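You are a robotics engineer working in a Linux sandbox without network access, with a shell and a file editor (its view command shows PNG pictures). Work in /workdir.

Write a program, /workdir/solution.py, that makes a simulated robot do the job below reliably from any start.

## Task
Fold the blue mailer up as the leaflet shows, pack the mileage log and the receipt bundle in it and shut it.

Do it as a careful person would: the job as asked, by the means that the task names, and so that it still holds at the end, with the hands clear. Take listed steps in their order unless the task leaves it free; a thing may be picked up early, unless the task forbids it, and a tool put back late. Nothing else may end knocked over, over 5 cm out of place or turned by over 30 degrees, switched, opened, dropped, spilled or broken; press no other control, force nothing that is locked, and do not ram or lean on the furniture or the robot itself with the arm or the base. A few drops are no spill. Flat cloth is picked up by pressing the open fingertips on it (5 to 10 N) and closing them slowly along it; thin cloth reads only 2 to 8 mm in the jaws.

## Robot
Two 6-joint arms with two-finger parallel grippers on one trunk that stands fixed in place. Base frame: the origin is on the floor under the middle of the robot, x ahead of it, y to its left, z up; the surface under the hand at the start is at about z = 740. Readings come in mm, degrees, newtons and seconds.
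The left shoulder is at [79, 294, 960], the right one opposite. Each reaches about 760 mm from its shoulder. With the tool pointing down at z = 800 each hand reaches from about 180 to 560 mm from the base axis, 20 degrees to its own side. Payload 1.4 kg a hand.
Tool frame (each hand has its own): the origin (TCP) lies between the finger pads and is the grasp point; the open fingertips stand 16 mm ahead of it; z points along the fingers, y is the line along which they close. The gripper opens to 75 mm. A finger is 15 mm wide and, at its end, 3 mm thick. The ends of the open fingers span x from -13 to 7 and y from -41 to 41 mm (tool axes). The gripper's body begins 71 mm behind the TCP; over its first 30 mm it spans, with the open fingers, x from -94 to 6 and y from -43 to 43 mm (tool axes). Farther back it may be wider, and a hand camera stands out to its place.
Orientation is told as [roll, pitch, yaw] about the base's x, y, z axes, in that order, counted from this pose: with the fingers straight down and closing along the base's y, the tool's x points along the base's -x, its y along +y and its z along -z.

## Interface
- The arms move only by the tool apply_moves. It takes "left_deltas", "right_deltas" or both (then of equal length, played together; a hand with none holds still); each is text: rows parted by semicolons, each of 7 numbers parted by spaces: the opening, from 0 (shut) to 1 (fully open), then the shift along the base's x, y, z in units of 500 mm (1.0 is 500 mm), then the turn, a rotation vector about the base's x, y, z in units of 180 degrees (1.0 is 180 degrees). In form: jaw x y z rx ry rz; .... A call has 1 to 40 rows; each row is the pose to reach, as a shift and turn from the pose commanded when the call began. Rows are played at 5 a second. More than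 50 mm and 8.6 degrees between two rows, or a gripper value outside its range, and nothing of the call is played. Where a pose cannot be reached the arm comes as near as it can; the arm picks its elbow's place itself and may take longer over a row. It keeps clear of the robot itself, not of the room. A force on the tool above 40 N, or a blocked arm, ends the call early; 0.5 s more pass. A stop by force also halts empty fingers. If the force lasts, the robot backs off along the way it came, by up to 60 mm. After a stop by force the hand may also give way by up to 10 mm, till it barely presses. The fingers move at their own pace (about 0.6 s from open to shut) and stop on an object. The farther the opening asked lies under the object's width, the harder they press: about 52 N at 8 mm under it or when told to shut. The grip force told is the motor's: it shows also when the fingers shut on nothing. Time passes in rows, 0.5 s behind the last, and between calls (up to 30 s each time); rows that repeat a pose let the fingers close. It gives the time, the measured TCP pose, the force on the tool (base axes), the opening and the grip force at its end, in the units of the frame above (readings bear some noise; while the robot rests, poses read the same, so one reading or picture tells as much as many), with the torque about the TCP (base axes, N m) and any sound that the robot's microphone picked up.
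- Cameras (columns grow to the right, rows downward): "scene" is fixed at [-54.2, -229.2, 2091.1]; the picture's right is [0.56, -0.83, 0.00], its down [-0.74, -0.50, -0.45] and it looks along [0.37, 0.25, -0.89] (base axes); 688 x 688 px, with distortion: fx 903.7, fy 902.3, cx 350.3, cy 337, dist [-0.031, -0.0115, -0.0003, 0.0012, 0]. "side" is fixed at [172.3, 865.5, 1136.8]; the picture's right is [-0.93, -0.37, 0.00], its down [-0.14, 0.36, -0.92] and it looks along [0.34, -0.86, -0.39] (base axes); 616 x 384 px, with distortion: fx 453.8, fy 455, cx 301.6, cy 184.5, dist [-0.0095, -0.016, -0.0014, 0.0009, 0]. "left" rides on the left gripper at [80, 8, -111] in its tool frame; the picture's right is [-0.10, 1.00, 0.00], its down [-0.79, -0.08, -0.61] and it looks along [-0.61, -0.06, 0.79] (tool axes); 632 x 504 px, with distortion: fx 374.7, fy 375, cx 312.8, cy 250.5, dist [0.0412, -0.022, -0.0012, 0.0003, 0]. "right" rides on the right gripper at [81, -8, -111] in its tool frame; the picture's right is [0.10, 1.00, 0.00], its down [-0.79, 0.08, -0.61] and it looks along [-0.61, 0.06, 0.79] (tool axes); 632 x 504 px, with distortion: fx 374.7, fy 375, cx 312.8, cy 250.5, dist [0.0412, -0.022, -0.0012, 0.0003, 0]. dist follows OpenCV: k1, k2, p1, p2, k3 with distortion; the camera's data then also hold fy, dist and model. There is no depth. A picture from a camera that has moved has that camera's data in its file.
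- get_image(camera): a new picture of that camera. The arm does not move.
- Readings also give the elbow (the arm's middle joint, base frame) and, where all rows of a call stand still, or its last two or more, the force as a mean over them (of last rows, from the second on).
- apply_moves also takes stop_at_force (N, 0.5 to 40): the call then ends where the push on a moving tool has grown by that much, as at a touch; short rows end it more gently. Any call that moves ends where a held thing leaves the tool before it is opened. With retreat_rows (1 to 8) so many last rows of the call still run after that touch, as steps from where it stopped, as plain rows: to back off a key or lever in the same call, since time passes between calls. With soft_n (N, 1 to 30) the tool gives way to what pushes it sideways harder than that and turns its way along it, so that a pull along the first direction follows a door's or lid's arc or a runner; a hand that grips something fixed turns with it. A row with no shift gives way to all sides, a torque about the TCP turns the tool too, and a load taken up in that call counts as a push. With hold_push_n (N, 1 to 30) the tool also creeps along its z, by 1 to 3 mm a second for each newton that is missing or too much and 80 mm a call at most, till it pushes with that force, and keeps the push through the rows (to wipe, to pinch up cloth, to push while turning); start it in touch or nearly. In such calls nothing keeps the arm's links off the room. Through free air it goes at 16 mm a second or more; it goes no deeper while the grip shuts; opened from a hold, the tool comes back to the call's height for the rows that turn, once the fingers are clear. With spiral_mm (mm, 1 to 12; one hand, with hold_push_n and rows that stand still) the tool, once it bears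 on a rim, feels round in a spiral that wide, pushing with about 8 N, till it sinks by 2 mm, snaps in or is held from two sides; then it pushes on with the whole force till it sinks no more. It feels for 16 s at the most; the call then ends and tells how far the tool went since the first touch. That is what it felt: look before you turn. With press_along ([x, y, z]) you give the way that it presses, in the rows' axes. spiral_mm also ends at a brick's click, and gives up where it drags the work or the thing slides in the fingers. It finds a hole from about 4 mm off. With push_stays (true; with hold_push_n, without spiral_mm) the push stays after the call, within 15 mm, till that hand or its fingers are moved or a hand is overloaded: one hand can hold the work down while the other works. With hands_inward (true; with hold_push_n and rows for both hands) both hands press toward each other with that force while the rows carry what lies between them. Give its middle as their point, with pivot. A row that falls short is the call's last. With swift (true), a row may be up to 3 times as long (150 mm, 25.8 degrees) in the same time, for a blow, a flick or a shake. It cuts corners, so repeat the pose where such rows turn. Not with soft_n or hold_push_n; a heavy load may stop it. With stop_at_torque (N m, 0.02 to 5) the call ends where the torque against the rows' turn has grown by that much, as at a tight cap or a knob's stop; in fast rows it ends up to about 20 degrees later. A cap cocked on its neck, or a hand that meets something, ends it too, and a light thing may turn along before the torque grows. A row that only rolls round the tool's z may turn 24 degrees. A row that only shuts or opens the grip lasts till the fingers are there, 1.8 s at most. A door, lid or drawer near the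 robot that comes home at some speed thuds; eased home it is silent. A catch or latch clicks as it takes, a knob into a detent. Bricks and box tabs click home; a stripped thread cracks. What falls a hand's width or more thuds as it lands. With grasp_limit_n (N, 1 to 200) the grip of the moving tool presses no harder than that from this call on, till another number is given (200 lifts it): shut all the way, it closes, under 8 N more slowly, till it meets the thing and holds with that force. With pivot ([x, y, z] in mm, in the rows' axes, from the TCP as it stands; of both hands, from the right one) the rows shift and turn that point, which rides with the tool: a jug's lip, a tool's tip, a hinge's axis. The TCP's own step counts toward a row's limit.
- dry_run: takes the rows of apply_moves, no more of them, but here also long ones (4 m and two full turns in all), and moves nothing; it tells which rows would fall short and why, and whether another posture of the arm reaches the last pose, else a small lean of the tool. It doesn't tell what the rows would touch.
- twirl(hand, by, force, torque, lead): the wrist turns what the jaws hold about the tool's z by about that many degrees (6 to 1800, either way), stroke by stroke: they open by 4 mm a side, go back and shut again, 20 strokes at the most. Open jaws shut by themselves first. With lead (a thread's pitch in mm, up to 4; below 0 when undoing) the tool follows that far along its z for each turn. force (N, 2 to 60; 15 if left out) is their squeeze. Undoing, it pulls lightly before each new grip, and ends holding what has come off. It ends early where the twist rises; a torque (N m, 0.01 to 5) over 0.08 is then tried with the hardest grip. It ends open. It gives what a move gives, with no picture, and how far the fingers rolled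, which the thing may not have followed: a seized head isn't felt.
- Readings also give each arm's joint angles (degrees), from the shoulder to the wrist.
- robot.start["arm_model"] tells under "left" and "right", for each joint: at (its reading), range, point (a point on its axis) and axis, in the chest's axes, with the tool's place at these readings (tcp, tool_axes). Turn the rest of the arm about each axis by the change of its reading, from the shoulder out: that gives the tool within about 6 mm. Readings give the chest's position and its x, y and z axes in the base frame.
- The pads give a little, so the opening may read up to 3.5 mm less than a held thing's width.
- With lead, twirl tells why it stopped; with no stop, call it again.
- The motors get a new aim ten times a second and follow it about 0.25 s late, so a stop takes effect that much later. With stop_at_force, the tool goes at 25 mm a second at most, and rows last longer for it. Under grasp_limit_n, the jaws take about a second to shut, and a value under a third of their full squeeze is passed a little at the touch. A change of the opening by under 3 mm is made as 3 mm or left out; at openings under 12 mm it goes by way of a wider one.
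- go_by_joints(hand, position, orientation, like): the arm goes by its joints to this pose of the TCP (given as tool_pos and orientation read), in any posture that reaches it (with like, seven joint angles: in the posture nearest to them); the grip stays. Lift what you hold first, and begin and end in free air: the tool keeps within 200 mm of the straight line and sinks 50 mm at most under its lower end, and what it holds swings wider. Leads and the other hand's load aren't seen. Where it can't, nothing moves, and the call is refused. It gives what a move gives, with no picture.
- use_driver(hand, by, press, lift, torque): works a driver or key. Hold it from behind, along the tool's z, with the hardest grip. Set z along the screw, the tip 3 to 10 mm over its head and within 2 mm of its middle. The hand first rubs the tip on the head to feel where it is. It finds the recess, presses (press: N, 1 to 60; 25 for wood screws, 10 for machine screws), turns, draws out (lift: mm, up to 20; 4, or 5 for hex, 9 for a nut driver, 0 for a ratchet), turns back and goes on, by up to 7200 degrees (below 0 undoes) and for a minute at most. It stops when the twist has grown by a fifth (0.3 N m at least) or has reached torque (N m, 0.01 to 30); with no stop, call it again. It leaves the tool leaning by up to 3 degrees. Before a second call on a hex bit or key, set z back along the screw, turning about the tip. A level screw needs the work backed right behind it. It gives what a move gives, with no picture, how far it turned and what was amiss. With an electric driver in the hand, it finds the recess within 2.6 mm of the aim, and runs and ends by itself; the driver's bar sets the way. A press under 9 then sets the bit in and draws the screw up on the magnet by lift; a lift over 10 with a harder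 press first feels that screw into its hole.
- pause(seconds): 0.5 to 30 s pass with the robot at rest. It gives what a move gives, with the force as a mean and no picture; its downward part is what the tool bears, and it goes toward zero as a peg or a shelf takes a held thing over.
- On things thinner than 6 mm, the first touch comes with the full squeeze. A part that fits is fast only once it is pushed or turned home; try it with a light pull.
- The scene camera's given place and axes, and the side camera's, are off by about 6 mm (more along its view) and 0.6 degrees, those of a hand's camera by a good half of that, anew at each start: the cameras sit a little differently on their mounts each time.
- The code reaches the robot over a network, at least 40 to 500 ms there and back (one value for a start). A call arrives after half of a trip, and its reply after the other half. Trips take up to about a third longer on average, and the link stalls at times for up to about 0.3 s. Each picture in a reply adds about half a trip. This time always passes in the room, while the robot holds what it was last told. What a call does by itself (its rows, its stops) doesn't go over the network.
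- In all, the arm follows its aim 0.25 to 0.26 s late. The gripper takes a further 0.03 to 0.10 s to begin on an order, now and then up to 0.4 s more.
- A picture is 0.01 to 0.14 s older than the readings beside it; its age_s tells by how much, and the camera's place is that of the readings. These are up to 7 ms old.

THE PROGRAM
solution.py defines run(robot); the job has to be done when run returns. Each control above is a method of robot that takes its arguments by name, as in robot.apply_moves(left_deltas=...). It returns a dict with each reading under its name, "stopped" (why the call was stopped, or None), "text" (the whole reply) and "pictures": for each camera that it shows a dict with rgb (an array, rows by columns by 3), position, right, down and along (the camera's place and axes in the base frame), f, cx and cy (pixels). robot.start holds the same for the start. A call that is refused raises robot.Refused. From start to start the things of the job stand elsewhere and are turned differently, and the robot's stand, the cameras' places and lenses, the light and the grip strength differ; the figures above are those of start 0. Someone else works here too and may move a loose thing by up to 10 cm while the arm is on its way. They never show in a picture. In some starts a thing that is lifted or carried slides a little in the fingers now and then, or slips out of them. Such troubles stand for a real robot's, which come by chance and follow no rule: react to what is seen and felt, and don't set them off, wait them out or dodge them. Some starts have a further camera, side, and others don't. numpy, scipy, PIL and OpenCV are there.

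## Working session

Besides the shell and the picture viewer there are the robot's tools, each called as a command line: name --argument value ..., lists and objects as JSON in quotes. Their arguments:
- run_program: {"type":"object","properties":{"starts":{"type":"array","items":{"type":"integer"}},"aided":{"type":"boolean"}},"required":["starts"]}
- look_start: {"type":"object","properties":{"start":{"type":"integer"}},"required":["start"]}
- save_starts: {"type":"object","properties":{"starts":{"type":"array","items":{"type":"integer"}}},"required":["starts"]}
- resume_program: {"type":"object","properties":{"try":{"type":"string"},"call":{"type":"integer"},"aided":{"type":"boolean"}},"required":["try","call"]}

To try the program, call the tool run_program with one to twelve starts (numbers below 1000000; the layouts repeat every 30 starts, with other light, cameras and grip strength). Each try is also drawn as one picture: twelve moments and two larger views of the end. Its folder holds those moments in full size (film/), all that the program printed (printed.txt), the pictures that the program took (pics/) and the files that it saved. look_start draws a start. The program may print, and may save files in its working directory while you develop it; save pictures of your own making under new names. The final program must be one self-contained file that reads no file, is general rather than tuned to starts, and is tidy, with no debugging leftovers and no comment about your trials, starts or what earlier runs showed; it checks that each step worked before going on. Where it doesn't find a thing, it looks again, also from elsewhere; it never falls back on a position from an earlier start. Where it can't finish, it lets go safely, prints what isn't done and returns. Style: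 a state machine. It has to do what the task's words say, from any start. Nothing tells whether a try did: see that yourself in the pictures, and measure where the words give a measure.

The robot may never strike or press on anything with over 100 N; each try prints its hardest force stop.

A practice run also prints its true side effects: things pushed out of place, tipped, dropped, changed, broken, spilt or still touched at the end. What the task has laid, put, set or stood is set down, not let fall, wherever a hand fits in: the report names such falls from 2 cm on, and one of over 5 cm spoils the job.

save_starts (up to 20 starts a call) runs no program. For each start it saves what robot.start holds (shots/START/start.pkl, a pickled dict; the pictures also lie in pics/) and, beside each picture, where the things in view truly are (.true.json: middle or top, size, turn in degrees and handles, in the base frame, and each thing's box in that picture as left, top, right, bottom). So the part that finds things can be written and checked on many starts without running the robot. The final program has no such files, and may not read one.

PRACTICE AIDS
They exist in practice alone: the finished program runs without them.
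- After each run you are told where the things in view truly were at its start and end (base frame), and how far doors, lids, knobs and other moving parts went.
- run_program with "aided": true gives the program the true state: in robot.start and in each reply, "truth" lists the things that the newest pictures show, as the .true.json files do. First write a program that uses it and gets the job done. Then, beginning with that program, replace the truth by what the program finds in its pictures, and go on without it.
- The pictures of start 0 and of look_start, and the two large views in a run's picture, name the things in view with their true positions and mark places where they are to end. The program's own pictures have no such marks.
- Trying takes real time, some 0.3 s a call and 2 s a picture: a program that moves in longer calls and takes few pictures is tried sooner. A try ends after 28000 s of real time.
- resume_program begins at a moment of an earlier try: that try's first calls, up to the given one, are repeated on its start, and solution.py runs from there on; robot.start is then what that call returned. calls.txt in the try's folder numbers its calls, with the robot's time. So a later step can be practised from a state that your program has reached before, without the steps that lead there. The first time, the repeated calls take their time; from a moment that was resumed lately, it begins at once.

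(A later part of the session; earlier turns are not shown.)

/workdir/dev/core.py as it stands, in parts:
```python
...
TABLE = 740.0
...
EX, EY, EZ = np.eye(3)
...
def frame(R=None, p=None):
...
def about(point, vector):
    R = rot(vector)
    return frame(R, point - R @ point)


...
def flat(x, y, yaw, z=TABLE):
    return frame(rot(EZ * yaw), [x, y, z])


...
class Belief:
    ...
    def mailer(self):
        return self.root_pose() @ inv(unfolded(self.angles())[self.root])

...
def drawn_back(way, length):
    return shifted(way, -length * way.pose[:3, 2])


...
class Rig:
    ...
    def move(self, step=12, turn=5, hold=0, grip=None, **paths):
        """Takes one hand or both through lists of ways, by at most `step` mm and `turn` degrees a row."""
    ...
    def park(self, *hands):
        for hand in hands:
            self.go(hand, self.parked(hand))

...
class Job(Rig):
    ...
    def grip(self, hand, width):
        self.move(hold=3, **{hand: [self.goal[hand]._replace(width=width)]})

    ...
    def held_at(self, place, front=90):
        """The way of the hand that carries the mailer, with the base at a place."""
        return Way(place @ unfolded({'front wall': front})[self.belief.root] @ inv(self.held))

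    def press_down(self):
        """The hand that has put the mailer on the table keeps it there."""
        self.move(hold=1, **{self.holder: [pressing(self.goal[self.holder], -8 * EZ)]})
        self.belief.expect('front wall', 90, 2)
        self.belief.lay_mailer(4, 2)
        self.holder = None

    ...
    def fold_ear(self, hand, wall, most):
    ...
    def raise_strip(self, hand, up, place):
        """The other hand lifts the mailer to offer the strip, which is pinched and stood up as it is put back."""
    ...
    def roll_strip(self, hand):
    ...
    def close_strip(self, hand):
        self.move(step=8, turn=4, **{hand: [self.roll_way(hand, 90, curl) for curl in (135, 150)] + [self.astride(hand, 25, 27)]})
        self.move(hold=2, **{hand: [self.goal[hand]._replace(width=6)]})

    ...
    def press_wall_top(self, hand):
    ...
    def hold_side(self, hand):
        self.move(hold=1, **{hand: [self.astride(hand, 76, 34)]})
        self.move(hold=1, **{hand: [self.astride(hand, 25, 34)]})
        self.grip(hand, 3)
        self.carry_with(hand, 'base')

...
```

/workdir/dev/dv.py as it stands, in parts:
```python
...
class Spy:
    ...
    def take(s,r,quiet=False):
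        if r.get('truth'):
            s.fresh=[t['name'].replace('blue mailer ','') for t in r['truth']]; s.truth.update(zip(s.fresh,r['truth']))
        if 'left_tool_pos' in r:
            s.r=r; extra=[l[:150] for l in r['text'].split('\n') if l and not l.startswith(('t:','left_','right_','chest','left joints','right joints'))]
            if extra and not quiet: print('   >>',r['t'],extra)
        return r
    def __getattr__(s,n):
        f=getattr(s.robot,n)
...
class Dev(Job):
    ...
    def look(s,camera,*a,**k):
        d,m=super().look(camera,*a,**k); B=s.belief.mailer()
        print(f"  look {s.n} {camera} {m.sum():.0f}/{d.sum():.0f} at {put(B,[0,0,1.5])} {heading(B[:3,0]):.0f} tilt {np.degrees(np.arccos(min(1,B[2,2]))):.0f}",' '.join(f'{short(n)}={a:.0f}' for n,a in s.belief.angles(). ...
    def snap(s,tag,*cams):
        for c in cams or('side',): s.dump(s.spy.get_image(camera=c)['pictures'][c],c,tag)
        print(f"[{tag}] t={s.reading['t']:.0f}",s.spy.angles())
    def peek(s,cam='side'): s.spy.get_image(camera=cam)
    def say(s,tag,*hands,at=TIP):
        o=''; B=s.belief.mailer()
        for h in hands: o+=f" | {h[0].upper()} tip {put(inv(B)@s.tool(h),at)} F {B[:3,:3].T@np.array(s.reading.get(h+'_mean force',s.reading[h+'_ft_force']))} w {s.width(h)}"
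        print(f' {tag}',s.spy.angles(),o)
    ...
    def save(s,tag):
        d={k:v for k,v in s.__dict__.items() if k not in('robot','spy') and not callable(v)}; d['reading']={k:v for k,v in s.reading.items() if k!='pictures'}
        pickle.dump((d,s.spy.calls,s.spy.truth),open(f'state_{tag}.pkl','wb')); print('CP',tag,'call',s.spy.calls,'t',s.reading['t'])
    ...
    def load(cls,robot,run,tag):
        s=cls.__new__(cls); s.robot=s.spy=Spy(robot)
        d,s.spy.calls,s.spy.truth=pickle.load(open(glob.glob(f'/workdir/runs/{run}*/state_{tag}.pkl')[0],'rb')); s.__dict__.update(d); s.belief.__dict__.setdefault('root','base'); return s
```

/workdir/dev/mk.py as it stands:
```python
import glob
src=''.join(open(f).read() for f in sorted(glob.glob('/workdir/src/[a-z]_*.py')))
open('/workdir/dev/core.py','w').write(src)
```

View /workdir/pics/v.png

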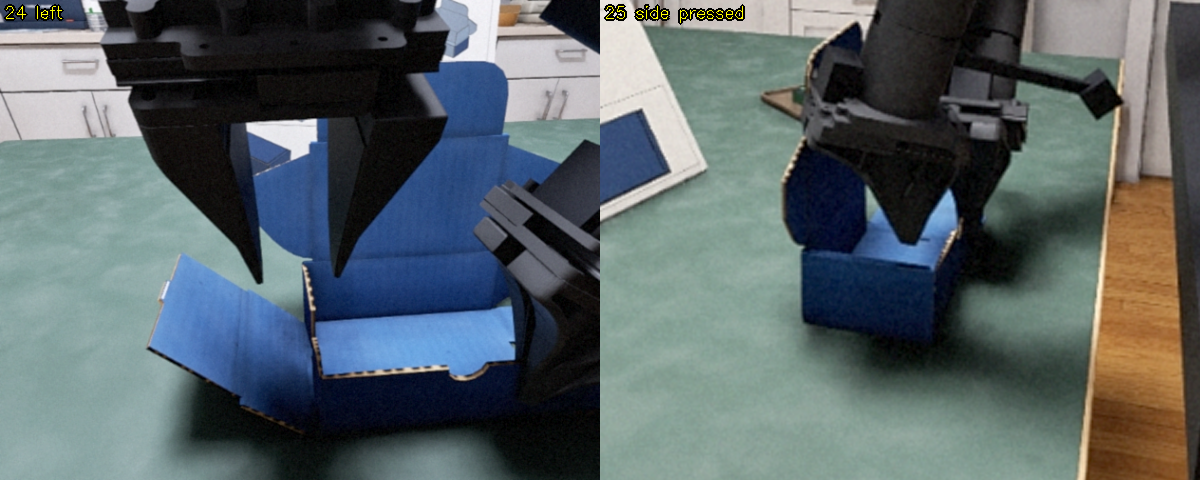

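```bash
cd /workdir; python3 - <<'E'
p='dev/dv.py'; s=open(p).read()
s=s.replace("        return r\n    def __getattr__","        elif 'heard' in str(r.get('text')): print('   >> (pic)',[l for l in r['text'].split('\\n') if 'heard' in l])\n        return r\n    def __getattr__")
open(p,'w').write(s)
E
cat > dev/exp.py <<'E'
from dv import *
def run(robot):
    g=Dev.load(robot,'067','rolled'); b=g.belief; h='left'
    def st(t,c='side'): g.peek(c); g.say(t,h)
    w=g.wait; g.wait=lambda t:(st('wait','scene'),w(t))
    g.close_strip(h); g.grip(h,9); print(g.reading['text'][-200:]); g.press_wall_top(h); st('pressed'); 
    g.hold_side('left'); g.grip('right',24); g.move(right=[drawn_back(g.goal['right'],70)]); g.park('right'); st('R off'); h='right'
    here=b.mailer(); place=flat(360,205,0)
    g.move(left=[g.held_at(frame(p=8*EZ)@here),g.held_at(frame(p=8*EZ)@place),g.held_at(place)]); g.press_down(); g.look('scene'); g.save('moved')
    g.fold_ear(h,'back',148); st('back ear','scene'); g.fold_ear(h,'front',148); st('front ear','scene'); g.park(h); g.save('ears')
    g.raise_strip(h,flat(350,190,-8,TABLE+60)@about(np.array([0,80,0.]),EX*-20),flat(350,150,0)); g.look(h); g.save('raised')
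    g.roll_strip(h); g.save('rolled'); g.close_strip(h); st('shut','scene')
    g.grip(h,9); st(9,'scene')
    g.press_wall_top(h); g.snap('pressed','scene'); g.save('pressed')
E
cd dev; python3 mk.py; python3 fake.py 27 2>&1 | tail -30 | cut -c1-220
```

```text
joint angles: [54.0, 43.8, 0.0, 94.0, 17.2, 73.3, -29.8]
right_elbow: [179.1, -136.0, 1150.0]
chest position: [-0.0, -0.0, 960.0]
chest axes: [[1.0, 0.0, 0.0001], [0.0, 1.0, 0.0], [-0.0001, 0.0, 1.0]]
pressed t=295  L [-24.  78.  74.] q[ 11   4 137  20  94  38]:   R [-46.1 -44.6  21.7] q[ 54  47  95  21  74 -29]: fw=-3f gap 30
R off t=310  L [-16.   79.9  25. ] q[ 16  10 148  -7  98  15]: lfe=-0f low=-3f lwt=-2f liw=-3f gap 460
TRUNK press_down left
TRUNK press_down left
wait t=329  L [-16.   79.9  25. ] q[  5  11 151  -4  93   4]: lfe=-0f low=-3f lwt=-2f liw=-3f  R [ 27.8 -55.3  25.8] q[ 55  47  98 -13  87 -56]:  gap 40
back ear t=4  L [-16.   79.9  25. ] q[  5  11 151  -4  93   4]: lfe=-0f low=-3f lwt=-2f liw=-3f  R [ 16.7 -90.6  76. ] q[ 52  34 114 -15  79 -67]:  gap 80
wait t=12  L [-16.   79.9  25. ] q[  5  11 151  -4  93   4]: lfe=-0f low=-3f lwt=-2f liw=-3f  R [-23.4 -57.8  25.5] q[ 50  49  91   8  55 -33]:  gap 54
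front ear t=15  L [-16.   79.9  25. ] q[  5  11 151  -4  93   4]: lfe=-0f low=-3f lwt=-2f liw=-3f  R [-16.3 -90.8  75.5] q[ 47  38  95  16  62 -34]:  gap 82
TRUNK raise_strip left
TRUNK raise_strip left
TRUNK raise_strip left
TRUNK raise_strip left
wait t=61  L [-16.   79.9  25. ] q[ 18  11 150  -3  99  16]: lfe=-0f low=-3f lwt=-2f liw=-3f  R [-16.  -64.9  42.7] q[ 57  45  86  36 111  57]: rfe=4f gap 55
shut t=64  L [-16.   79.9  25. ] q[ 18  11 150  -3  99  16]: lfe=-0f low=-3f lwt=-2f liw=-3f  R [-16.  -79.9  25. ] q[ 57  45  89  32 112  56]: rfe=0f gap 73
9 t=65  L [-16.   79.9  25. ] q[ 18  11 150  -3  99  16]: lfe=-0f low=-3f lwt=-2f liw=-3f  R [-16.  -79.9  25. ] q[ 57  45  89  32 112  56]: rfe=2f gap 73
pressed t=76  L [-16.   79.9  25. ] q[ 18  11 150  -3  99  16]: lfe=-0f low=-3f lwt=-2f liw=-3f  R [-24. -78.  74.] q[ 53  40  84  47 103  82]:  gap 56
cpu 0.7
```

```bash
cd /workdir; ls; wc -l src/*.py dev/*.py; cat dev/exp.py
```

```text
dev
lg
pics
runs
shots
solution.py
src
start0
   149 src/a_geom.py
   146 src/b_mailer.py
   289 src/c_vision.py
   285 src/d_rig.py
   324 src/e_steps.py
    17 dev/avg.py
    13 dev/body.py
    36 dev/calfit.py
    40 dev/calfit2.py
    78 dev/clear.py
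  1193 dev/core.py
    13 dev/dbg.py
    26 dev/design.py
    55 dev/dv.py
    14 dev/exp.py
    49 dev/fake.py
    11 dev/fitk.py
    16 dev/lagfit.py
    24 dev/lagfit2.py
    13 dev/lagfit3.py
    16 dev/lay.py
   131 dev/lib.py
     3 dev/mk.py
    14 dev/o1.py
    27 dev/o2.py
    24 dev/o3.py
    27 dev/o4.py
     3 dev/o5.py
     9 dev/opt.py
    28 dev/p1.py
    37 dev/p2.py
    10 dev/p3.py
    28 dev/p4.py
    18 dev/rect.py
    25 dev/sheet.py
    17 dev/t1.py
     9 dev/t2.py
    17 dev/t3.py
    16 dev/tips.py
    12 dev/top.py
    13 dev/top2.py
    66 dev/vis0.py
  3341 total
from dv import *
def run(robot):
    g=Dev.load(robot,'067','rolled'); b=g.belief; h='left'
    def st(t,c='side'): g.peek(c); g.say(t,h)
    w=g.wait; g.wait=lambda t:(st('wait','scene'),w(t))
    g.close_strip(h); g.grip(h,9); print(g.reading['text'][-200:]); g.press_wall_top(h); st('pressed'); 
    g.hold_side('left'); g.grip('right',24); g.move(right=[drawn_back(g.goal['right'],70)]); g.park('right'); st('R off'); h='right'
    here=b.mailer(); place=flat(360,205,0)
    g.move(left=[g.held_at(frame(p=8*EZ)@here),g.held_at(frame(p=8*EZ)@place),g.held_at(place)]); g.press_down(); g.look('scene'); g.save('moved')
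    g.fold_ear(h,'back',148); st('back ear','scene'); g.fold_ear(h,'front',148); st('front ear','scene'); g.park(h); g.save('ears')
    g.raise_strip(h,flat(350,190,-8,TABLE+60)@about(np.array([0,80,0.]),EX*-20),flat(350,150,0)); g.look(h); g.save('raised')
    g.roll_strip(h); g.save('rolled'); g.close_strip(h); st('shut','scene')
    g.grip(h,9); st(9,'scene')
    g.press_wall_top(h); g.snap('pressed','scene'); g.save('pressed')
```

```bash
cd /workdir; cat src/a_geom.py src/b_mailer.py
```

```text
import functools
import itertools
import math
import re
from collections import namedtuple

import cv2
import numpy as np
from numpy.linalg import inv, norm
from scipy.spatial import ConvexHull
from scipy.spatial.distance import cdist

TABLE = 740.0
HANDS = ('left', 'right')
OTHER = {'left': 'right', 'right': 'left'}
SIDE = {'left': 1, 'right': -1}
EX, EY, EZ = np.eye(3)


class Trouble(Exception):
    """A step did not work out."""


# ---------------------------------------------------------------- geometry (mm, degrees)

def sin(a):
    return math.sin(math.radians(a))


def cos(a):
    return math.cos(math.radians(a))


def unit(v):
    v = np.asarray(v, float)
    return v / norm(v, axis=-1, keepdims=True)


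def rot(vector):
    return cv2.Rodrigues(np.radians(np.asarray(vector, float)))[0]


def rotvec(R):
    return np.degrees(cv2.Rodrigues(np.ascontiguousarray(R[:3, :3]))[0].ravel())


def frame(R=None, p=None):
    M = np.eye(4)
    if R is not None:
        M[:3, :3] = R
    if p is not None:
        M[:3, 3] = p
    return M


def about(point, vector):
    R = rot(vector)
    return frame(R, point - R @ point)


def put(M, points):
    return np.asarray(points, float) @ M[:3, :3].T + M[:3, 3]


def between(A, B, s):
    return frame(rot(s * rotvec(B[:3, :3] @ A[:3, :3].T)) @ A[:3, :3], A[:3, 3] + s * (B[:3, 3] - A[:3, 3]))


def apart(A, B):
    return norm(A[:3, 3] - B[:3, 3]), norm(rotvec(A[:3, :3] @ B[:3, :3].T))


def heading(v):
    return math.degrees(math.atan2(v[1], v[0]))


def flat(x, y, yaw, z=TABLE):
    return frame(rot(EZ * yaw), [x, y, z])


def squared_up(R):
    u, _, vt = np.linalg.svd(R)
    return u @ vt


DOWN = np.diag([-1.0, 1.0, -1.0])


def from_rpy(rpy):
    return rot(EZ * rpy[2]) @ rot(EY * rpy[1]) @ rot(EX * rpy[0]) @ DOWN


# ---------------------------------------------------------------- arm

JOINTS = [0, 1, 3, 4, 5, 6]
SERVO_STIFFNESS = np.array([80, 80, 80, 10, 10, 10.0])  # N m per radian
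TIP = np.array([1.0, 0.0, 16.0])


class Arm:
    """Kinematics of one arm as its motors read it."""

    def __init__(self, model, chest):
        self.at = np.array(model['at'], float)[JOINTS]
        self.limits = np.array(model['range'], float)[JOINTS]
        self.points = np.array(model['point'], float)[JOINTS] + chest
        self.axes = unit(np.array(model['axis'], float)[JOINTS])
        self.tool = frame(squared_up(np.array(model['tool_axes'], float).T), np.array(model['tcp']) + chest)

    def chain(self, q):
        """Tool pose, and a point on and the direction of each joint's axis."""
        M, points, axes = np.eye(4), [], []
        for point, axis, turn in zip(self.points, self.axes, q - self.at):
            points.append(put(M, point))
            axes.append(M[:3, :3] @ axis)
            M = M @ about(point, axis * turn)
        return M @ self.tool, np.array(points), np.array(axes)

    def forward(self, q):
        return self.chain(q)[0]

    def solve(self, pose, near):
        """Joint angles for a pose, and what is left of the error."""
        best = self.descend(pose, near)
        for swing in (-60, 60):
            if best[1] > 0.5:
                best = min(best, self.descend(pose, np.array([near[0], 10, 120, swing, 45, 0])), key=lambda found: found[1])
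        return best

    def descend(self, pose, q):
        for _ in range(40):
            M, points, axes = self.chain(q)
            error = np.r_[pose[:3, 3] - M[:3, 3], 200 * np.radians(rotvec(pose[:3, :3] @ M[:3, :3].T))]
            if np.abs(error).max() < 0.03:
                break
            J = np.vstack([np.cross(axes, M[:3, 3] - points).T, 200 * axes.T])
            step = np.degrees(np.linalg.solve(J.T @ J + 25 * np.eye(6), J.T @ error))
            q = np.clip(q + step * min(1, 25 / np.abs(step).max()), *self.limits.T)
        return q, norm(error)

    def spare(self, q):
        """Degrees left to the nearest joint limit."""
        return np.minimum(q - self.limits[:, 0], self.limits[:, 1] - q).min()

    def give(self, q, force, at):
        """How far the soft joints give way while the tool's point `at` pushes with a force."""
        M, points, axes = self.chain(q)
        return np.degrees(np.cross(axes, put(M, at) - points) @ force / 1000 / SERVO_STIFFNESS)


# ---------------------------------------------------------------- mailer
# Its frame: origin under the middle of the base, x toward the lid, y to the left, z up.

CARD = 3.0
WALL_X, WALL_H = 46.5, 55.0
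EAR_Y, OUTER_Y, TOP_Y, INNER_Y, STRIP_END = 79.9, 83.3, 138.3, 145.2, 198.0
LID_X, TUCK_X, WING_Y = 101.5, 191.0, 72.0

# hinge: a point of the crease; out: the way the panel runs from it; cuts: its cut edges, counterclockwise.
Panel = namedtuple('Panel', 'parent hinge out outline cuts')


def both_sides(half):
    return [(x, -y) for x, y in half[::-1] if y] + half


def build_panels():
    panels = {}

    def add(name, parent, hinge, out, cuts, sx=1, sy=1):
        cuts = [np.array(cut, float)[::sx * sy] * [sx, sy] for cut in cuts[::sx * sy]]
        panels[name] = Panel(parent, np.array([hinge[0] * sx, hinge[1] * sy, CARD / 2]),
                             np.array([out[0] * sx, out[1] * sy, 0.0]), np.vstack(cuts), cuts)

    def corners(*points):
        return [[p] for p in points]

    add('base', None, (0, 0), (1, 0),
        corners((WALL_X, -OUTER_Y), (WALL_X, OUTER_Y), (-WALL_X, OUTER_Y), (-WALL_X, -OUTER_Y)))
    rim = both_sides([(90.7, 0), (91.5, 4.2), (93.8, 7.8), (97.3, 10.1), (101.5, 11), (101.5, EAR_Y)])
    add('front wall', 'base', (WALL_X, 0), (1, 0), [[(WALL_X, -EAR_Y)], rim, [(WALL_X, EAR_Y)]], sx=-1)
    add('back wall', 'base', (WALL_X, 0), (1, 0),
        corners((WALL_X, -EAR_Y), (LID_X, -EAR_Y), (LID_X, EAR_Y), (WALL_X, EAR_Y)))
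    add('lid', 'back wall', (LID_X, 0), (1, 0),
        corners((LID_X, -WING_Y), (TUCK_X, -WING_Y), (TUCK_X, WING_Y), (LID_X, WING_Y)))
    add('tuck flap', 'lid', (TUCK_X, 0), (1, 0),
        [both_sides([(241, 43), (238.7, 53), (233.5, 60.5), (226, 65.4), (217, 67), (TUCK_X, 67)])])
    ear = [(99.3, EAR_Y), (98.6, 97), (84, 122), (54, 122), (50, 118), (50, EAR_Y)]
    wing = [(185.3, WING_Y), (170, 117.5), (143, 117.5), (135, 112.5), (128, 107.5), (121, 101.8), (115.5, 96.3),
            (111, 90.5), (107.8, 85.5), (105.6, 79), (104.8, WING_Y)]
    for hand, s in SIDE.items():
        add(hand + ' front ear', 'front wall', (0, EAR_Y), (0, 1), [ear], sx=-1, sy=s)
        add(hand + ' back ear', 'back wall', (0, EAR_Y), (0, 1), [ear], sy=s)
        add(hand + ' lid wing', 'lid', (0, WING_Y), (0, 1), [wing], sy=s)
        add(hand + ' outer wall', 'base', (0, OUTER_Y), (0, 1),
            [[(48, OUTER_Y), (48, TOP_Y)], [(-48, TOP_Y), (-48, OUTER_Y)]], sy=s)
        add(hand + ' wall top', hand + ' outer wall', (0, TOP_Y), (0, 1),
            [[(44, TOP_Y), (44, INNER_Y)], [(-44, INNER_Y), (-44, TOP_Y)]], sy=s)
        add(hand + ' inner wall', hand + ' wall top', (0, INNER_Y), (0, 1),
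            [[(44, INNER_Y), (41, STRIP_END), (11, STRIP_END)], [(-11, STRIP_END), (-41, STRIP_END), (-44, INNER_Y)]],
            sy=s)
    return panels


PANELS = build_panels()
NAMES = list(PANELS)
CREASES = NAMES[1:]


def lineage(name):
    return [] if name == 'base' else lineage(PANELS[name].parent) + [name]


def unfolded(angles):
    """Each panel's pose in the mailer's frame, given the fold angles by name."""
    poses = {'base': np.eye(4)}
    for name in CREASES:
        panel = PANELS[name]
        poses[name] = poses[panel.parent] @ about(panel.hinge, np.cross(panel.out, EZ) * angles.get(name, 0))
    return poses


def edge_samples(spacing=4.0):
    """Points along all cut edges of the flat blank: panel number, place, outward direction."""
    which, places, outward = [], [], []
    slots = [np.array([(-11, s * 76.3 - 2.5), (-11, s * 76.3 + 2.5), (11, s * 76.3 + 2.5), (11, s * 76.3 - 2.5),
                       (-11, s * 76.3 - 2.5)]) for s in (1, -1)]
    for k, name in enumerate(NAMES):
        for cut in slots if name == 'base' else PANELS[name].cuts:
            for a, b in zip(cut, cut[1:]):
                n = max(1, int(norm(b - a) / spacing))
                for i in range(n):
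                    which.append(k)
                    places.append([*(a + (b - a) * (i + 0.5) / n), CARD / 2])
                    outward.append(np.cross([*unit(b - a), 0], EZ))
    return np.array(which), np.array(places), np.array(outward)


def panel_map():
    """The flat blank at two pixels a millimetre, each pixel holding its panel's number (255 outside)."""
    image = np.full((1000, 1000), 255, np.uint8)
    for k, name in enumerate(NAMES):
        cv2.fillPoly(image, [np.round((PANELS[name].outline + 250) * 2).astype(np.int32)], k)
    return image


EDGE_PANEL, EDGE_PLACE, EDGE_OUT = edge_samples()
PANEL_MAP = panel_map()
CARRIED = np.array([[crease in lineage(name) for crease in CREASES] for name in NAMES], int)


def panel_at(points):
    index = np.clip(np.round((points[..., :2] + 250) * 2), 0, 999).astype(int)
    return PANEL_MAP[index[..., 1], index[..., 0]]


def first_hit(poses, eye, targets):
    """For rays from the eye: the share of the way to each target at which they meet a panel, and which."""
    share, which = np.full(len(targets), np.inf), np.full(len(targets), -1)
    for k, name in enumerate(NAMES):
        back = inv(poses[name])
        start, way = put(back, eye), (targets - eye) @ back[:3, :3].T
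        s = (CARD / 2 - start[2]) / np.where(np.abs(way[:, 2]) < 1e-6, 1e-6, way[:, 2])
        hit = (s > 0) & (s < share) & (panel_at(start + way * s[:, None]) == k)
        share[hit], which[hit] = s[hit], k
    return share, which



def face_samples(step=10):
    places = np.mgrid[-100:241:step, -195:196:step].reshape(2, -1).T.astype(float)
    places = places[panel_at(places) != 255]
    return np.r_[panel_at(places), EDGE_PANEL[::2]], np.vstack([np.c_[places, [CARD / 2] * len(places)], EDGE_PLACE[::2]])


FACE_PANEL, FACE_PLACE = face_samples()


def card_points(angles):
    """Points all over the card, in the mailer's frame."""
    poses = np.array(list(unfolded(angles).values()))[FACE_PANEL]
    return np.einsum('nij,nj->ni', poses[:, :3, :3], FACE_PLACE) + poses[:, :3, 3]


def fold_axes(name, angle):
    """At a fold angle: the way the panel runs from its crease and the way it folds, in its parent's frame."""
    out = PANELS[name].out
    return out * cos(angle) + EZ * sin(angle), EZ * cos(angle) - out * sin(angle)


def crease_moment(name, angle):
    """N mm that it takes to fold a crease this far."""
    length = {'wall': 160 if 'outer' not in name and 'inner' not in name else 92, 'lid': 144, 'flap': 134, 'ear': 49,
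              'wing': 80, 'top': 88}[name.split()[-1]]
    return 1.3 * length * max(0, min(1, angle / 15))
```

```bash
cd /workdir; cat src/d_rig.py
```

```text
# ---------------------------------------------------------------- the robot

FULL_WIDTH = 75.0
# pose: where the tool truly is to be; width: the opening in mm; loads: pairs of a force that it exerts and where.
Way = namedtuple('Way', 'pose width loads', defaults=(None, ()))


def aim(place, z, x=None, y=None, at=TIP):
    """Tool pose with its point `at` on a place, pointing along z, its x or y as near as can be to the one given."""
    z = unit(z)
    y = unit(np.cross(z, x if y is None else np.cross(y, z)))
    R = np.array([np.cross(y, z), y, z]).T
    return frame(R, np.asarray(place, float) - R @ at)


def lean(tilt, toward, camera):
    """A hand with the fingers down and its camera toward one heading, then tilted toward another."""
    upright = aim([0, 0, 0], -EZ, x=[cos(camera), sin(camera), 0])[:3, :3]
    return rot(tilt * np.array([-sin(toward), cos(toward), 0])) @ upright


def pad(finger, width):
    """The end of one finger's pad in the tool's frame."""
    return TIP + [0, finger * width / 2, 0]


def shifted(way, by):
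    return way._replace(pose=frame(p=by) @ way.pose, loads=())


def raised(way, height):
    return shifted(way, height * EZ)


def drawn_back(way, length):
    return shifted(way, -length * way.pose[:3, 2])


def pressing(way, force):
    return way._replace(loads=[(np.asarray(force, float), TIP)])


def thrusting(way, force):
    return pressing(way, force * way.pose[:3, 2])


def grid(*ranges, step=20):
    axes = [np.linspace(a, b, 1 + math.ceil((b - a) / step)) for a, b in ranges]
    return np.stack(np.meshgrid(*axes), -1).reshape(-1, len(ranges))


TRUNK = np.vstack([grid((160, 160), (-440, 440), (790, 850)), grid((60, 160), (-440, 440), (850, 850))])


@functools.cache
def hand_planes(width):
    return [np.unique(ConvexHull(hull).equations.round(4), axis=0) for hull in hand_hulls(width)]


@functools.cache
def hand_points(width):
    return np.vstack([a + (b - a) * s for hull in hand_hulls(width) for a in hull for b in hull
                      for s in (0, 0.25, 0.5)]).round()[::2]


@functools.cache
def finger_points(width):
    return np.vstack([np.linspace(a, b, 50) for hull in hand_hulls(width)[:2] for a, b in itertools.combinations(hull, 2)])


def hand_gap(pose, width, points):
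    """How far a hand stays from a cloud of points."""
    local = put(inv(pose), points)
    local = local[np.abs(local - [0, 0, -90]).max(1) < 190]
    return min((local @ planes[:, :3].T + planes[:, 3]).max(1).min(initial=90) for planes in hand_planes(round(width)))


class Rig:
    """Moves the hands to true poses and keeps the belief up to date."""

    def __init__(self, robot):
        self.robot, self.reading = robot, robot.start
        chest = np.array(robot.start['chest position'], float).round()
        self.arms = {hand: Arm(robot.start['arm_model'][hand], chest) for hand in HANDS}
        self.belief = Belief(self.arms)
        self.holder, self.held, self.room = None, None, np.zeros((0, 3))
        self.told = {hand: self.read_pose(hand) for hand in HANDS}
        self.told_joints = {hand: self.joints(hand) for hand in HANDS}
        self.told_width = {hand: min(FULL_WIDTH, self.width(hand)) for hand in HANDS}
        self.goal = {hand: Way(self.tool(hand), self.told_width[hand]) for hand in HANDS}

    def read_pose(self, hand):
        return frame(from_rpy(self.reading[hand + '_orientation']), self.reading[hand + '_tool_pos'])

    def joints(self, hand):
        return self.arms[hand].solve(self.read_pose(hand), np.array(self.reading[hand + '_joint angles'])[JOINTS])[0]

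    def width(self, hand):
        return self.reading[hand + '_width']

    def tool(self, hand):
        return self.belief.tool(hand, self.joints(hand))

    def order_for(self, hand, way, near):
        """The joint angles to command so that the soft arm comes to lie as the way asks."""
        q, error = self.belief.joints_for(hand, way.pose, near)
        if error > 2 or self.arms[hand].spare(q) < 1:
            raise Trouble(f'the {hand} hand cannot reach {way.pose[:3, 3].round()}')
        return q + sum(self.arms[hand].give(q, force, at) for force, at in way.loads)

    def move(self, step=12, turn=5, hold=0, grip=None, **paths):
        """Takes one hand or both through lists of ways, by at most `step` mm and `turn` degrees a row."""
        rows = {hand: [] for hand in paths}
        last = {hand: (self.told[hand], self.told_width[hand], self.told_joints[hand]) for hand in paths}
        for i in range(max(map(len, paths.values()))):
            ahead = {}
            for hand, ways in paths.items():
                way = ways[min(i, len(ways) - 1)]
                q = self.order_for(hand, way, last[hand][2])
                ahead[hand] = (self.arms[hand].forward(q), last[hand][1] if way.width is None else way.width, q)
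            gaps = np.array([apart(last[hand][0], ahead[hand][0]) for hand in paths]) / [step, turn]
            count = max(1, math.ceil(gaps.max() - 1e-6))
            for hand in paths:
                (A, a, qa), (B, b, qb) = last[hand], ahead[hand]
                rows[hand] += [(between(A, B, s), a + s * (b - a), qa + s * (qb - qa))
                               for s in np.arange(1, count + 1) / count]
            last = ahead
        for hand in paths:
            rows[hand] += rows[hand][-1:] * hold
            self.goal[hand] = paths[hand][-1]._replace(width=last[hand][1])
        for first in range(0, len(rows[hand]), 40):
            self.play({hand: rows[hand][first:first + 40] for hand in paths}, grip)

    def play(self, rows, grip):
        call = {} if grip is None else {'grasp_limit_n': grip}
        for hand, part in rows.items():
            told = self.told[hand]
            call[hand + '_deltas'] = ';'.join(
                ' '.join(f'{v:.6f}' for v in (min(1, max(0, width / FULL_WIDTH)), *(pose[:3, 3] - told[:3, 3]) / 500,
                                              *rotvec(pose[:3, :3] @ told[:3, :3].T) / 180))
                for pose, width, _ in part)
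        self.reading = self.robot.apply_moves(**call)
        for hand, part in rows.items():
            self.told[hand], self.told_width[hand], self.told_joints[hand] = part[-1]
        if self.holder:
            self.belief.put_root(self.tool(self.holder) @ self.held)
        stopped = self.reading['stopped'] or ('out of reach' if 'out of reach' in self.reading['text'] else None)
        if stopped:
            for hand in rows:
                self.told[hand], self.told_joints[hand] = self.read_pose(hand), self.joints(hand)
            slip = re.search(r'row (\d+) \((\w+) hand\): the held thing left', stopped)
            if slip and slip[2] != self.holder:
                return self.play({hand: part[max(0, min(int(slip[1]) - 1, len(part) - 2)):] for hand, part in rows.items()}, grip)
            for hand in rows:
                self.goal[hand] = Way(self.tool(hand), self.told_width[hand])
            raise Trouble(f'a move was cut short: {stopped}')

    def reaches(self, hand, way, spare=3):
        q, error = self.belief.joints_for(hand, way.pose, self.told_joints[hand])
        return error < 0.5 and self.arms[hand].spare(q) > spare and hand_gap(self.arms[hand].forward(q), way.width or 0, TRUNK) > 25

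    def arm_points(self, hand, q):
        """Points along the forearm and the wrist."""
        joints = self.arms[hand].chain(q + self.belief.x[Belief.OFFSETS[hand]])[1]
        return np.vstack([np.linspace(joints[2], joints[3], 7), joints[4:]])

    def route_gap(self, hand, route, width, things):
        """The least room that hand and arm have on the way, leaving out where it begins and ends."""
        other = OTHER[hand]
        beside = put(self.tool(other), hand_points(round(self.told_width[other])))
        other_arm, gaps = self.arm_points(other, self.told_joints[other]), []
        for q in route:
            pose, arm = self.belief.tool(hand, q), self.arm_points(hand, q)
            gaps.append(min(hand_gap(pose, width, things), hand_gap(self.arms[hand].forward(q), width, TRUNK) - 16,
                            hand_gap(pose, width, beside) - 14, hand_gap(pose, width, other_arm) - 55,
                            put(pose, hand_points(round(width)))[:, 2].min() - TABLE,
                            cdist(arm, things).min() - 45, cdist(arm, beside).min() - 55, cdist(arm, other_arm).min() - 100))
        return np.min(np.array(gaps) - np.minimum(0, np.minimum(gaps[0], gaps[-1]) - 16))

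    def card(self):
        return put(self.belief.mailer(), card_points(self.belief.angles()))

    def route(self, hand, way):
        """Ways through the air that take an empty hand there, round whatever is in between."""
        here = self.goal[hand]._replace(loads=())
        way = way._replace(width=here.width if way.width is None else way.width, loads=())
        things = np.vstack([self.card(), self.room])
        outward = [0, SIDE[hand], 0.6]
        detours = [lambda w: w, lambda w: drawn_back(w, 70), lambda w: raised(w, 90),
                   lambda w: shifted(drawn_back(w, 40), np.multiply(outward, 100)), lambda w: raised(drawn_back(w, 70), 130)]
        pairs = sorted(itertools.product(range(len(detours)), repeat=2), key=sum)
        best = (-np.inf, None)
        for stops in ([[detours[a](here), detours[b](way)] for a, b in pairs]
                      + [[detours[a](here), self.parked(hand), detours[b](way)] for a, b in pairs]):
            route = [self.told_joints[hand]]
            try:
                for stop in stops + [way]:
                    q = self.order_for(hand, stop, route[-1])
                    route += list(np.linspace(route[-1], q, 1 + math.ceil(np.abs(q - route[-1]).max() / 5 - 0.01))[1:])
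            except Trouble:
                continue
            gap = self.route_gap(hand, route, max(here.width, way.width), things)
            if gap > best[0]:
                best = (gap, route)
            if gap > 14:
                break
        return [Way(self.belief.tool(hand, q), way.width) for q in best[1][1:]] + [way] if best[0] > 0 else []

    def go(self, hand, way):
        route = self.route(hand, way)
        if not route:
            raise Trouble(f'the {hand} hand finds no clear way to {way.pose[:3, 3].round()}')
        self.move(step=40, turn=8, **{hand: route})

    def go_any(self, hand, ways):
        """Goes to the first of the ways that can be reached."""
        for way in ways:
            if self.reaches(hand, way) and self.route(hand, way):
                return self.go(hand, way)
        raise Trouble(f'the {hand} hand finds no clear way to {ways[0].pose[:3, 3].round()}')

    def parked(self, hand):
        return Way(frame(lean(0, 0, 180 + SIDE[hand] * 30), [270, SIDE[hand] * 430, 950]))

    def park(self, *hands):
        for hand in hands:
            self.go(hand, self.parked(hand))

    def at(self, place, R, width=None, point=TIP):
        """A way given in the mailer's frame."""
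        return Way(self.belief.mailer() @ frame(R, np.asarray(place, float) - R @ point), width)

    def against(self, name, angle, spot, R, gap=0, angles=None):
        """The way in which shut fingers, turned as R in the mailer's frame, push a panel to an angle from outside.
        The spot is a point of the panel as it lies flat."""
        panel = unfolded({**self.belief.angles(), **(angles or {}), name: angle})[name]
        pose = frame(R, put(panel, [*spot, 0]) - R @ TIP)
        points = put(inv(panel) @ pose, finger_points(0))
        points = points[(panel_at(points) == NAMES.index(name)) & (points[:, 2] < 30)]
        first = points[points[:, 2].argmax()]
        pose = self.belief.mailer() @ frame(p=-panel[:3, 2] * (first[2] + gap)) @ pose
        lever = (first - PANELS[name].hinge) @ PANELS[name].out
        force = self.belief.mailer()[:3, :3] @ panel[:3, 2] * crease_moment(name, angle) / lever
        return Way(pose, 0, [] if gap else [(force, TIP)])

    def miss(self, hand):
        """How far the fingertips are from where they should be."""
        return put(self.goal[hand].pose, TIP) - put(self.tool(hand), TIP)

    def insist(self, hand, within=2.0, most=15.0):
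        """Makes up for what the soft arm still lacks."""
        goal, extra = self.goal[hand], np.zeros(3)
        for _ in range(4):
            if norm(self.miss(hand)) < within:
                break
            extra += 0.9 * self.miss(hand)
            extra *= min(1, most / norm(extra))
            self.move(hold=1, **{hand: [goal._replace(pose=frame(p=extra) @ goal.pose)]})
            self.goal[hand] = goal

    def carry(self, *poses, **pace):
        """Takes the held mailer through poses."""
        self.move(**pace, **{self.holder: [Way(pose @ inv(self.held)) for pose in poses]})

    def look(self, camera, reach=25):
        seen = self.belief.see_mailer(self.picture(camera), reach)
        self.carry_with(self.holder)
        return seen

    def carry_with(self, hand, panel=None):
        self.belief.hang_from(panel or self.belief.root)
        self.holder, self.held = hand, inv(self.tool(hand)) @ self.belief.root_pose() if hand else None

    def picture(self, camera):
        picture = Picture(camera, self.robot.get_image(camera=camera)['pictures'][camera])
        if camera in HANDS:
            picture.mount = inv(self.read_pose(camera)) @ picture.pose
            picture.joints, picture.width = self.joints(camera), self.width(camera)
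        back = inv(self.belief.camera(picture))
        for hand in HANDS:
            hulls = hand_hulls(self.width(hand))[:3 if hand == camera else None]
            picture.hide([put(back @ self.tool(hand), hull) for hull in hulls], 15 if camera in HANDS else 7)
        return picture
```

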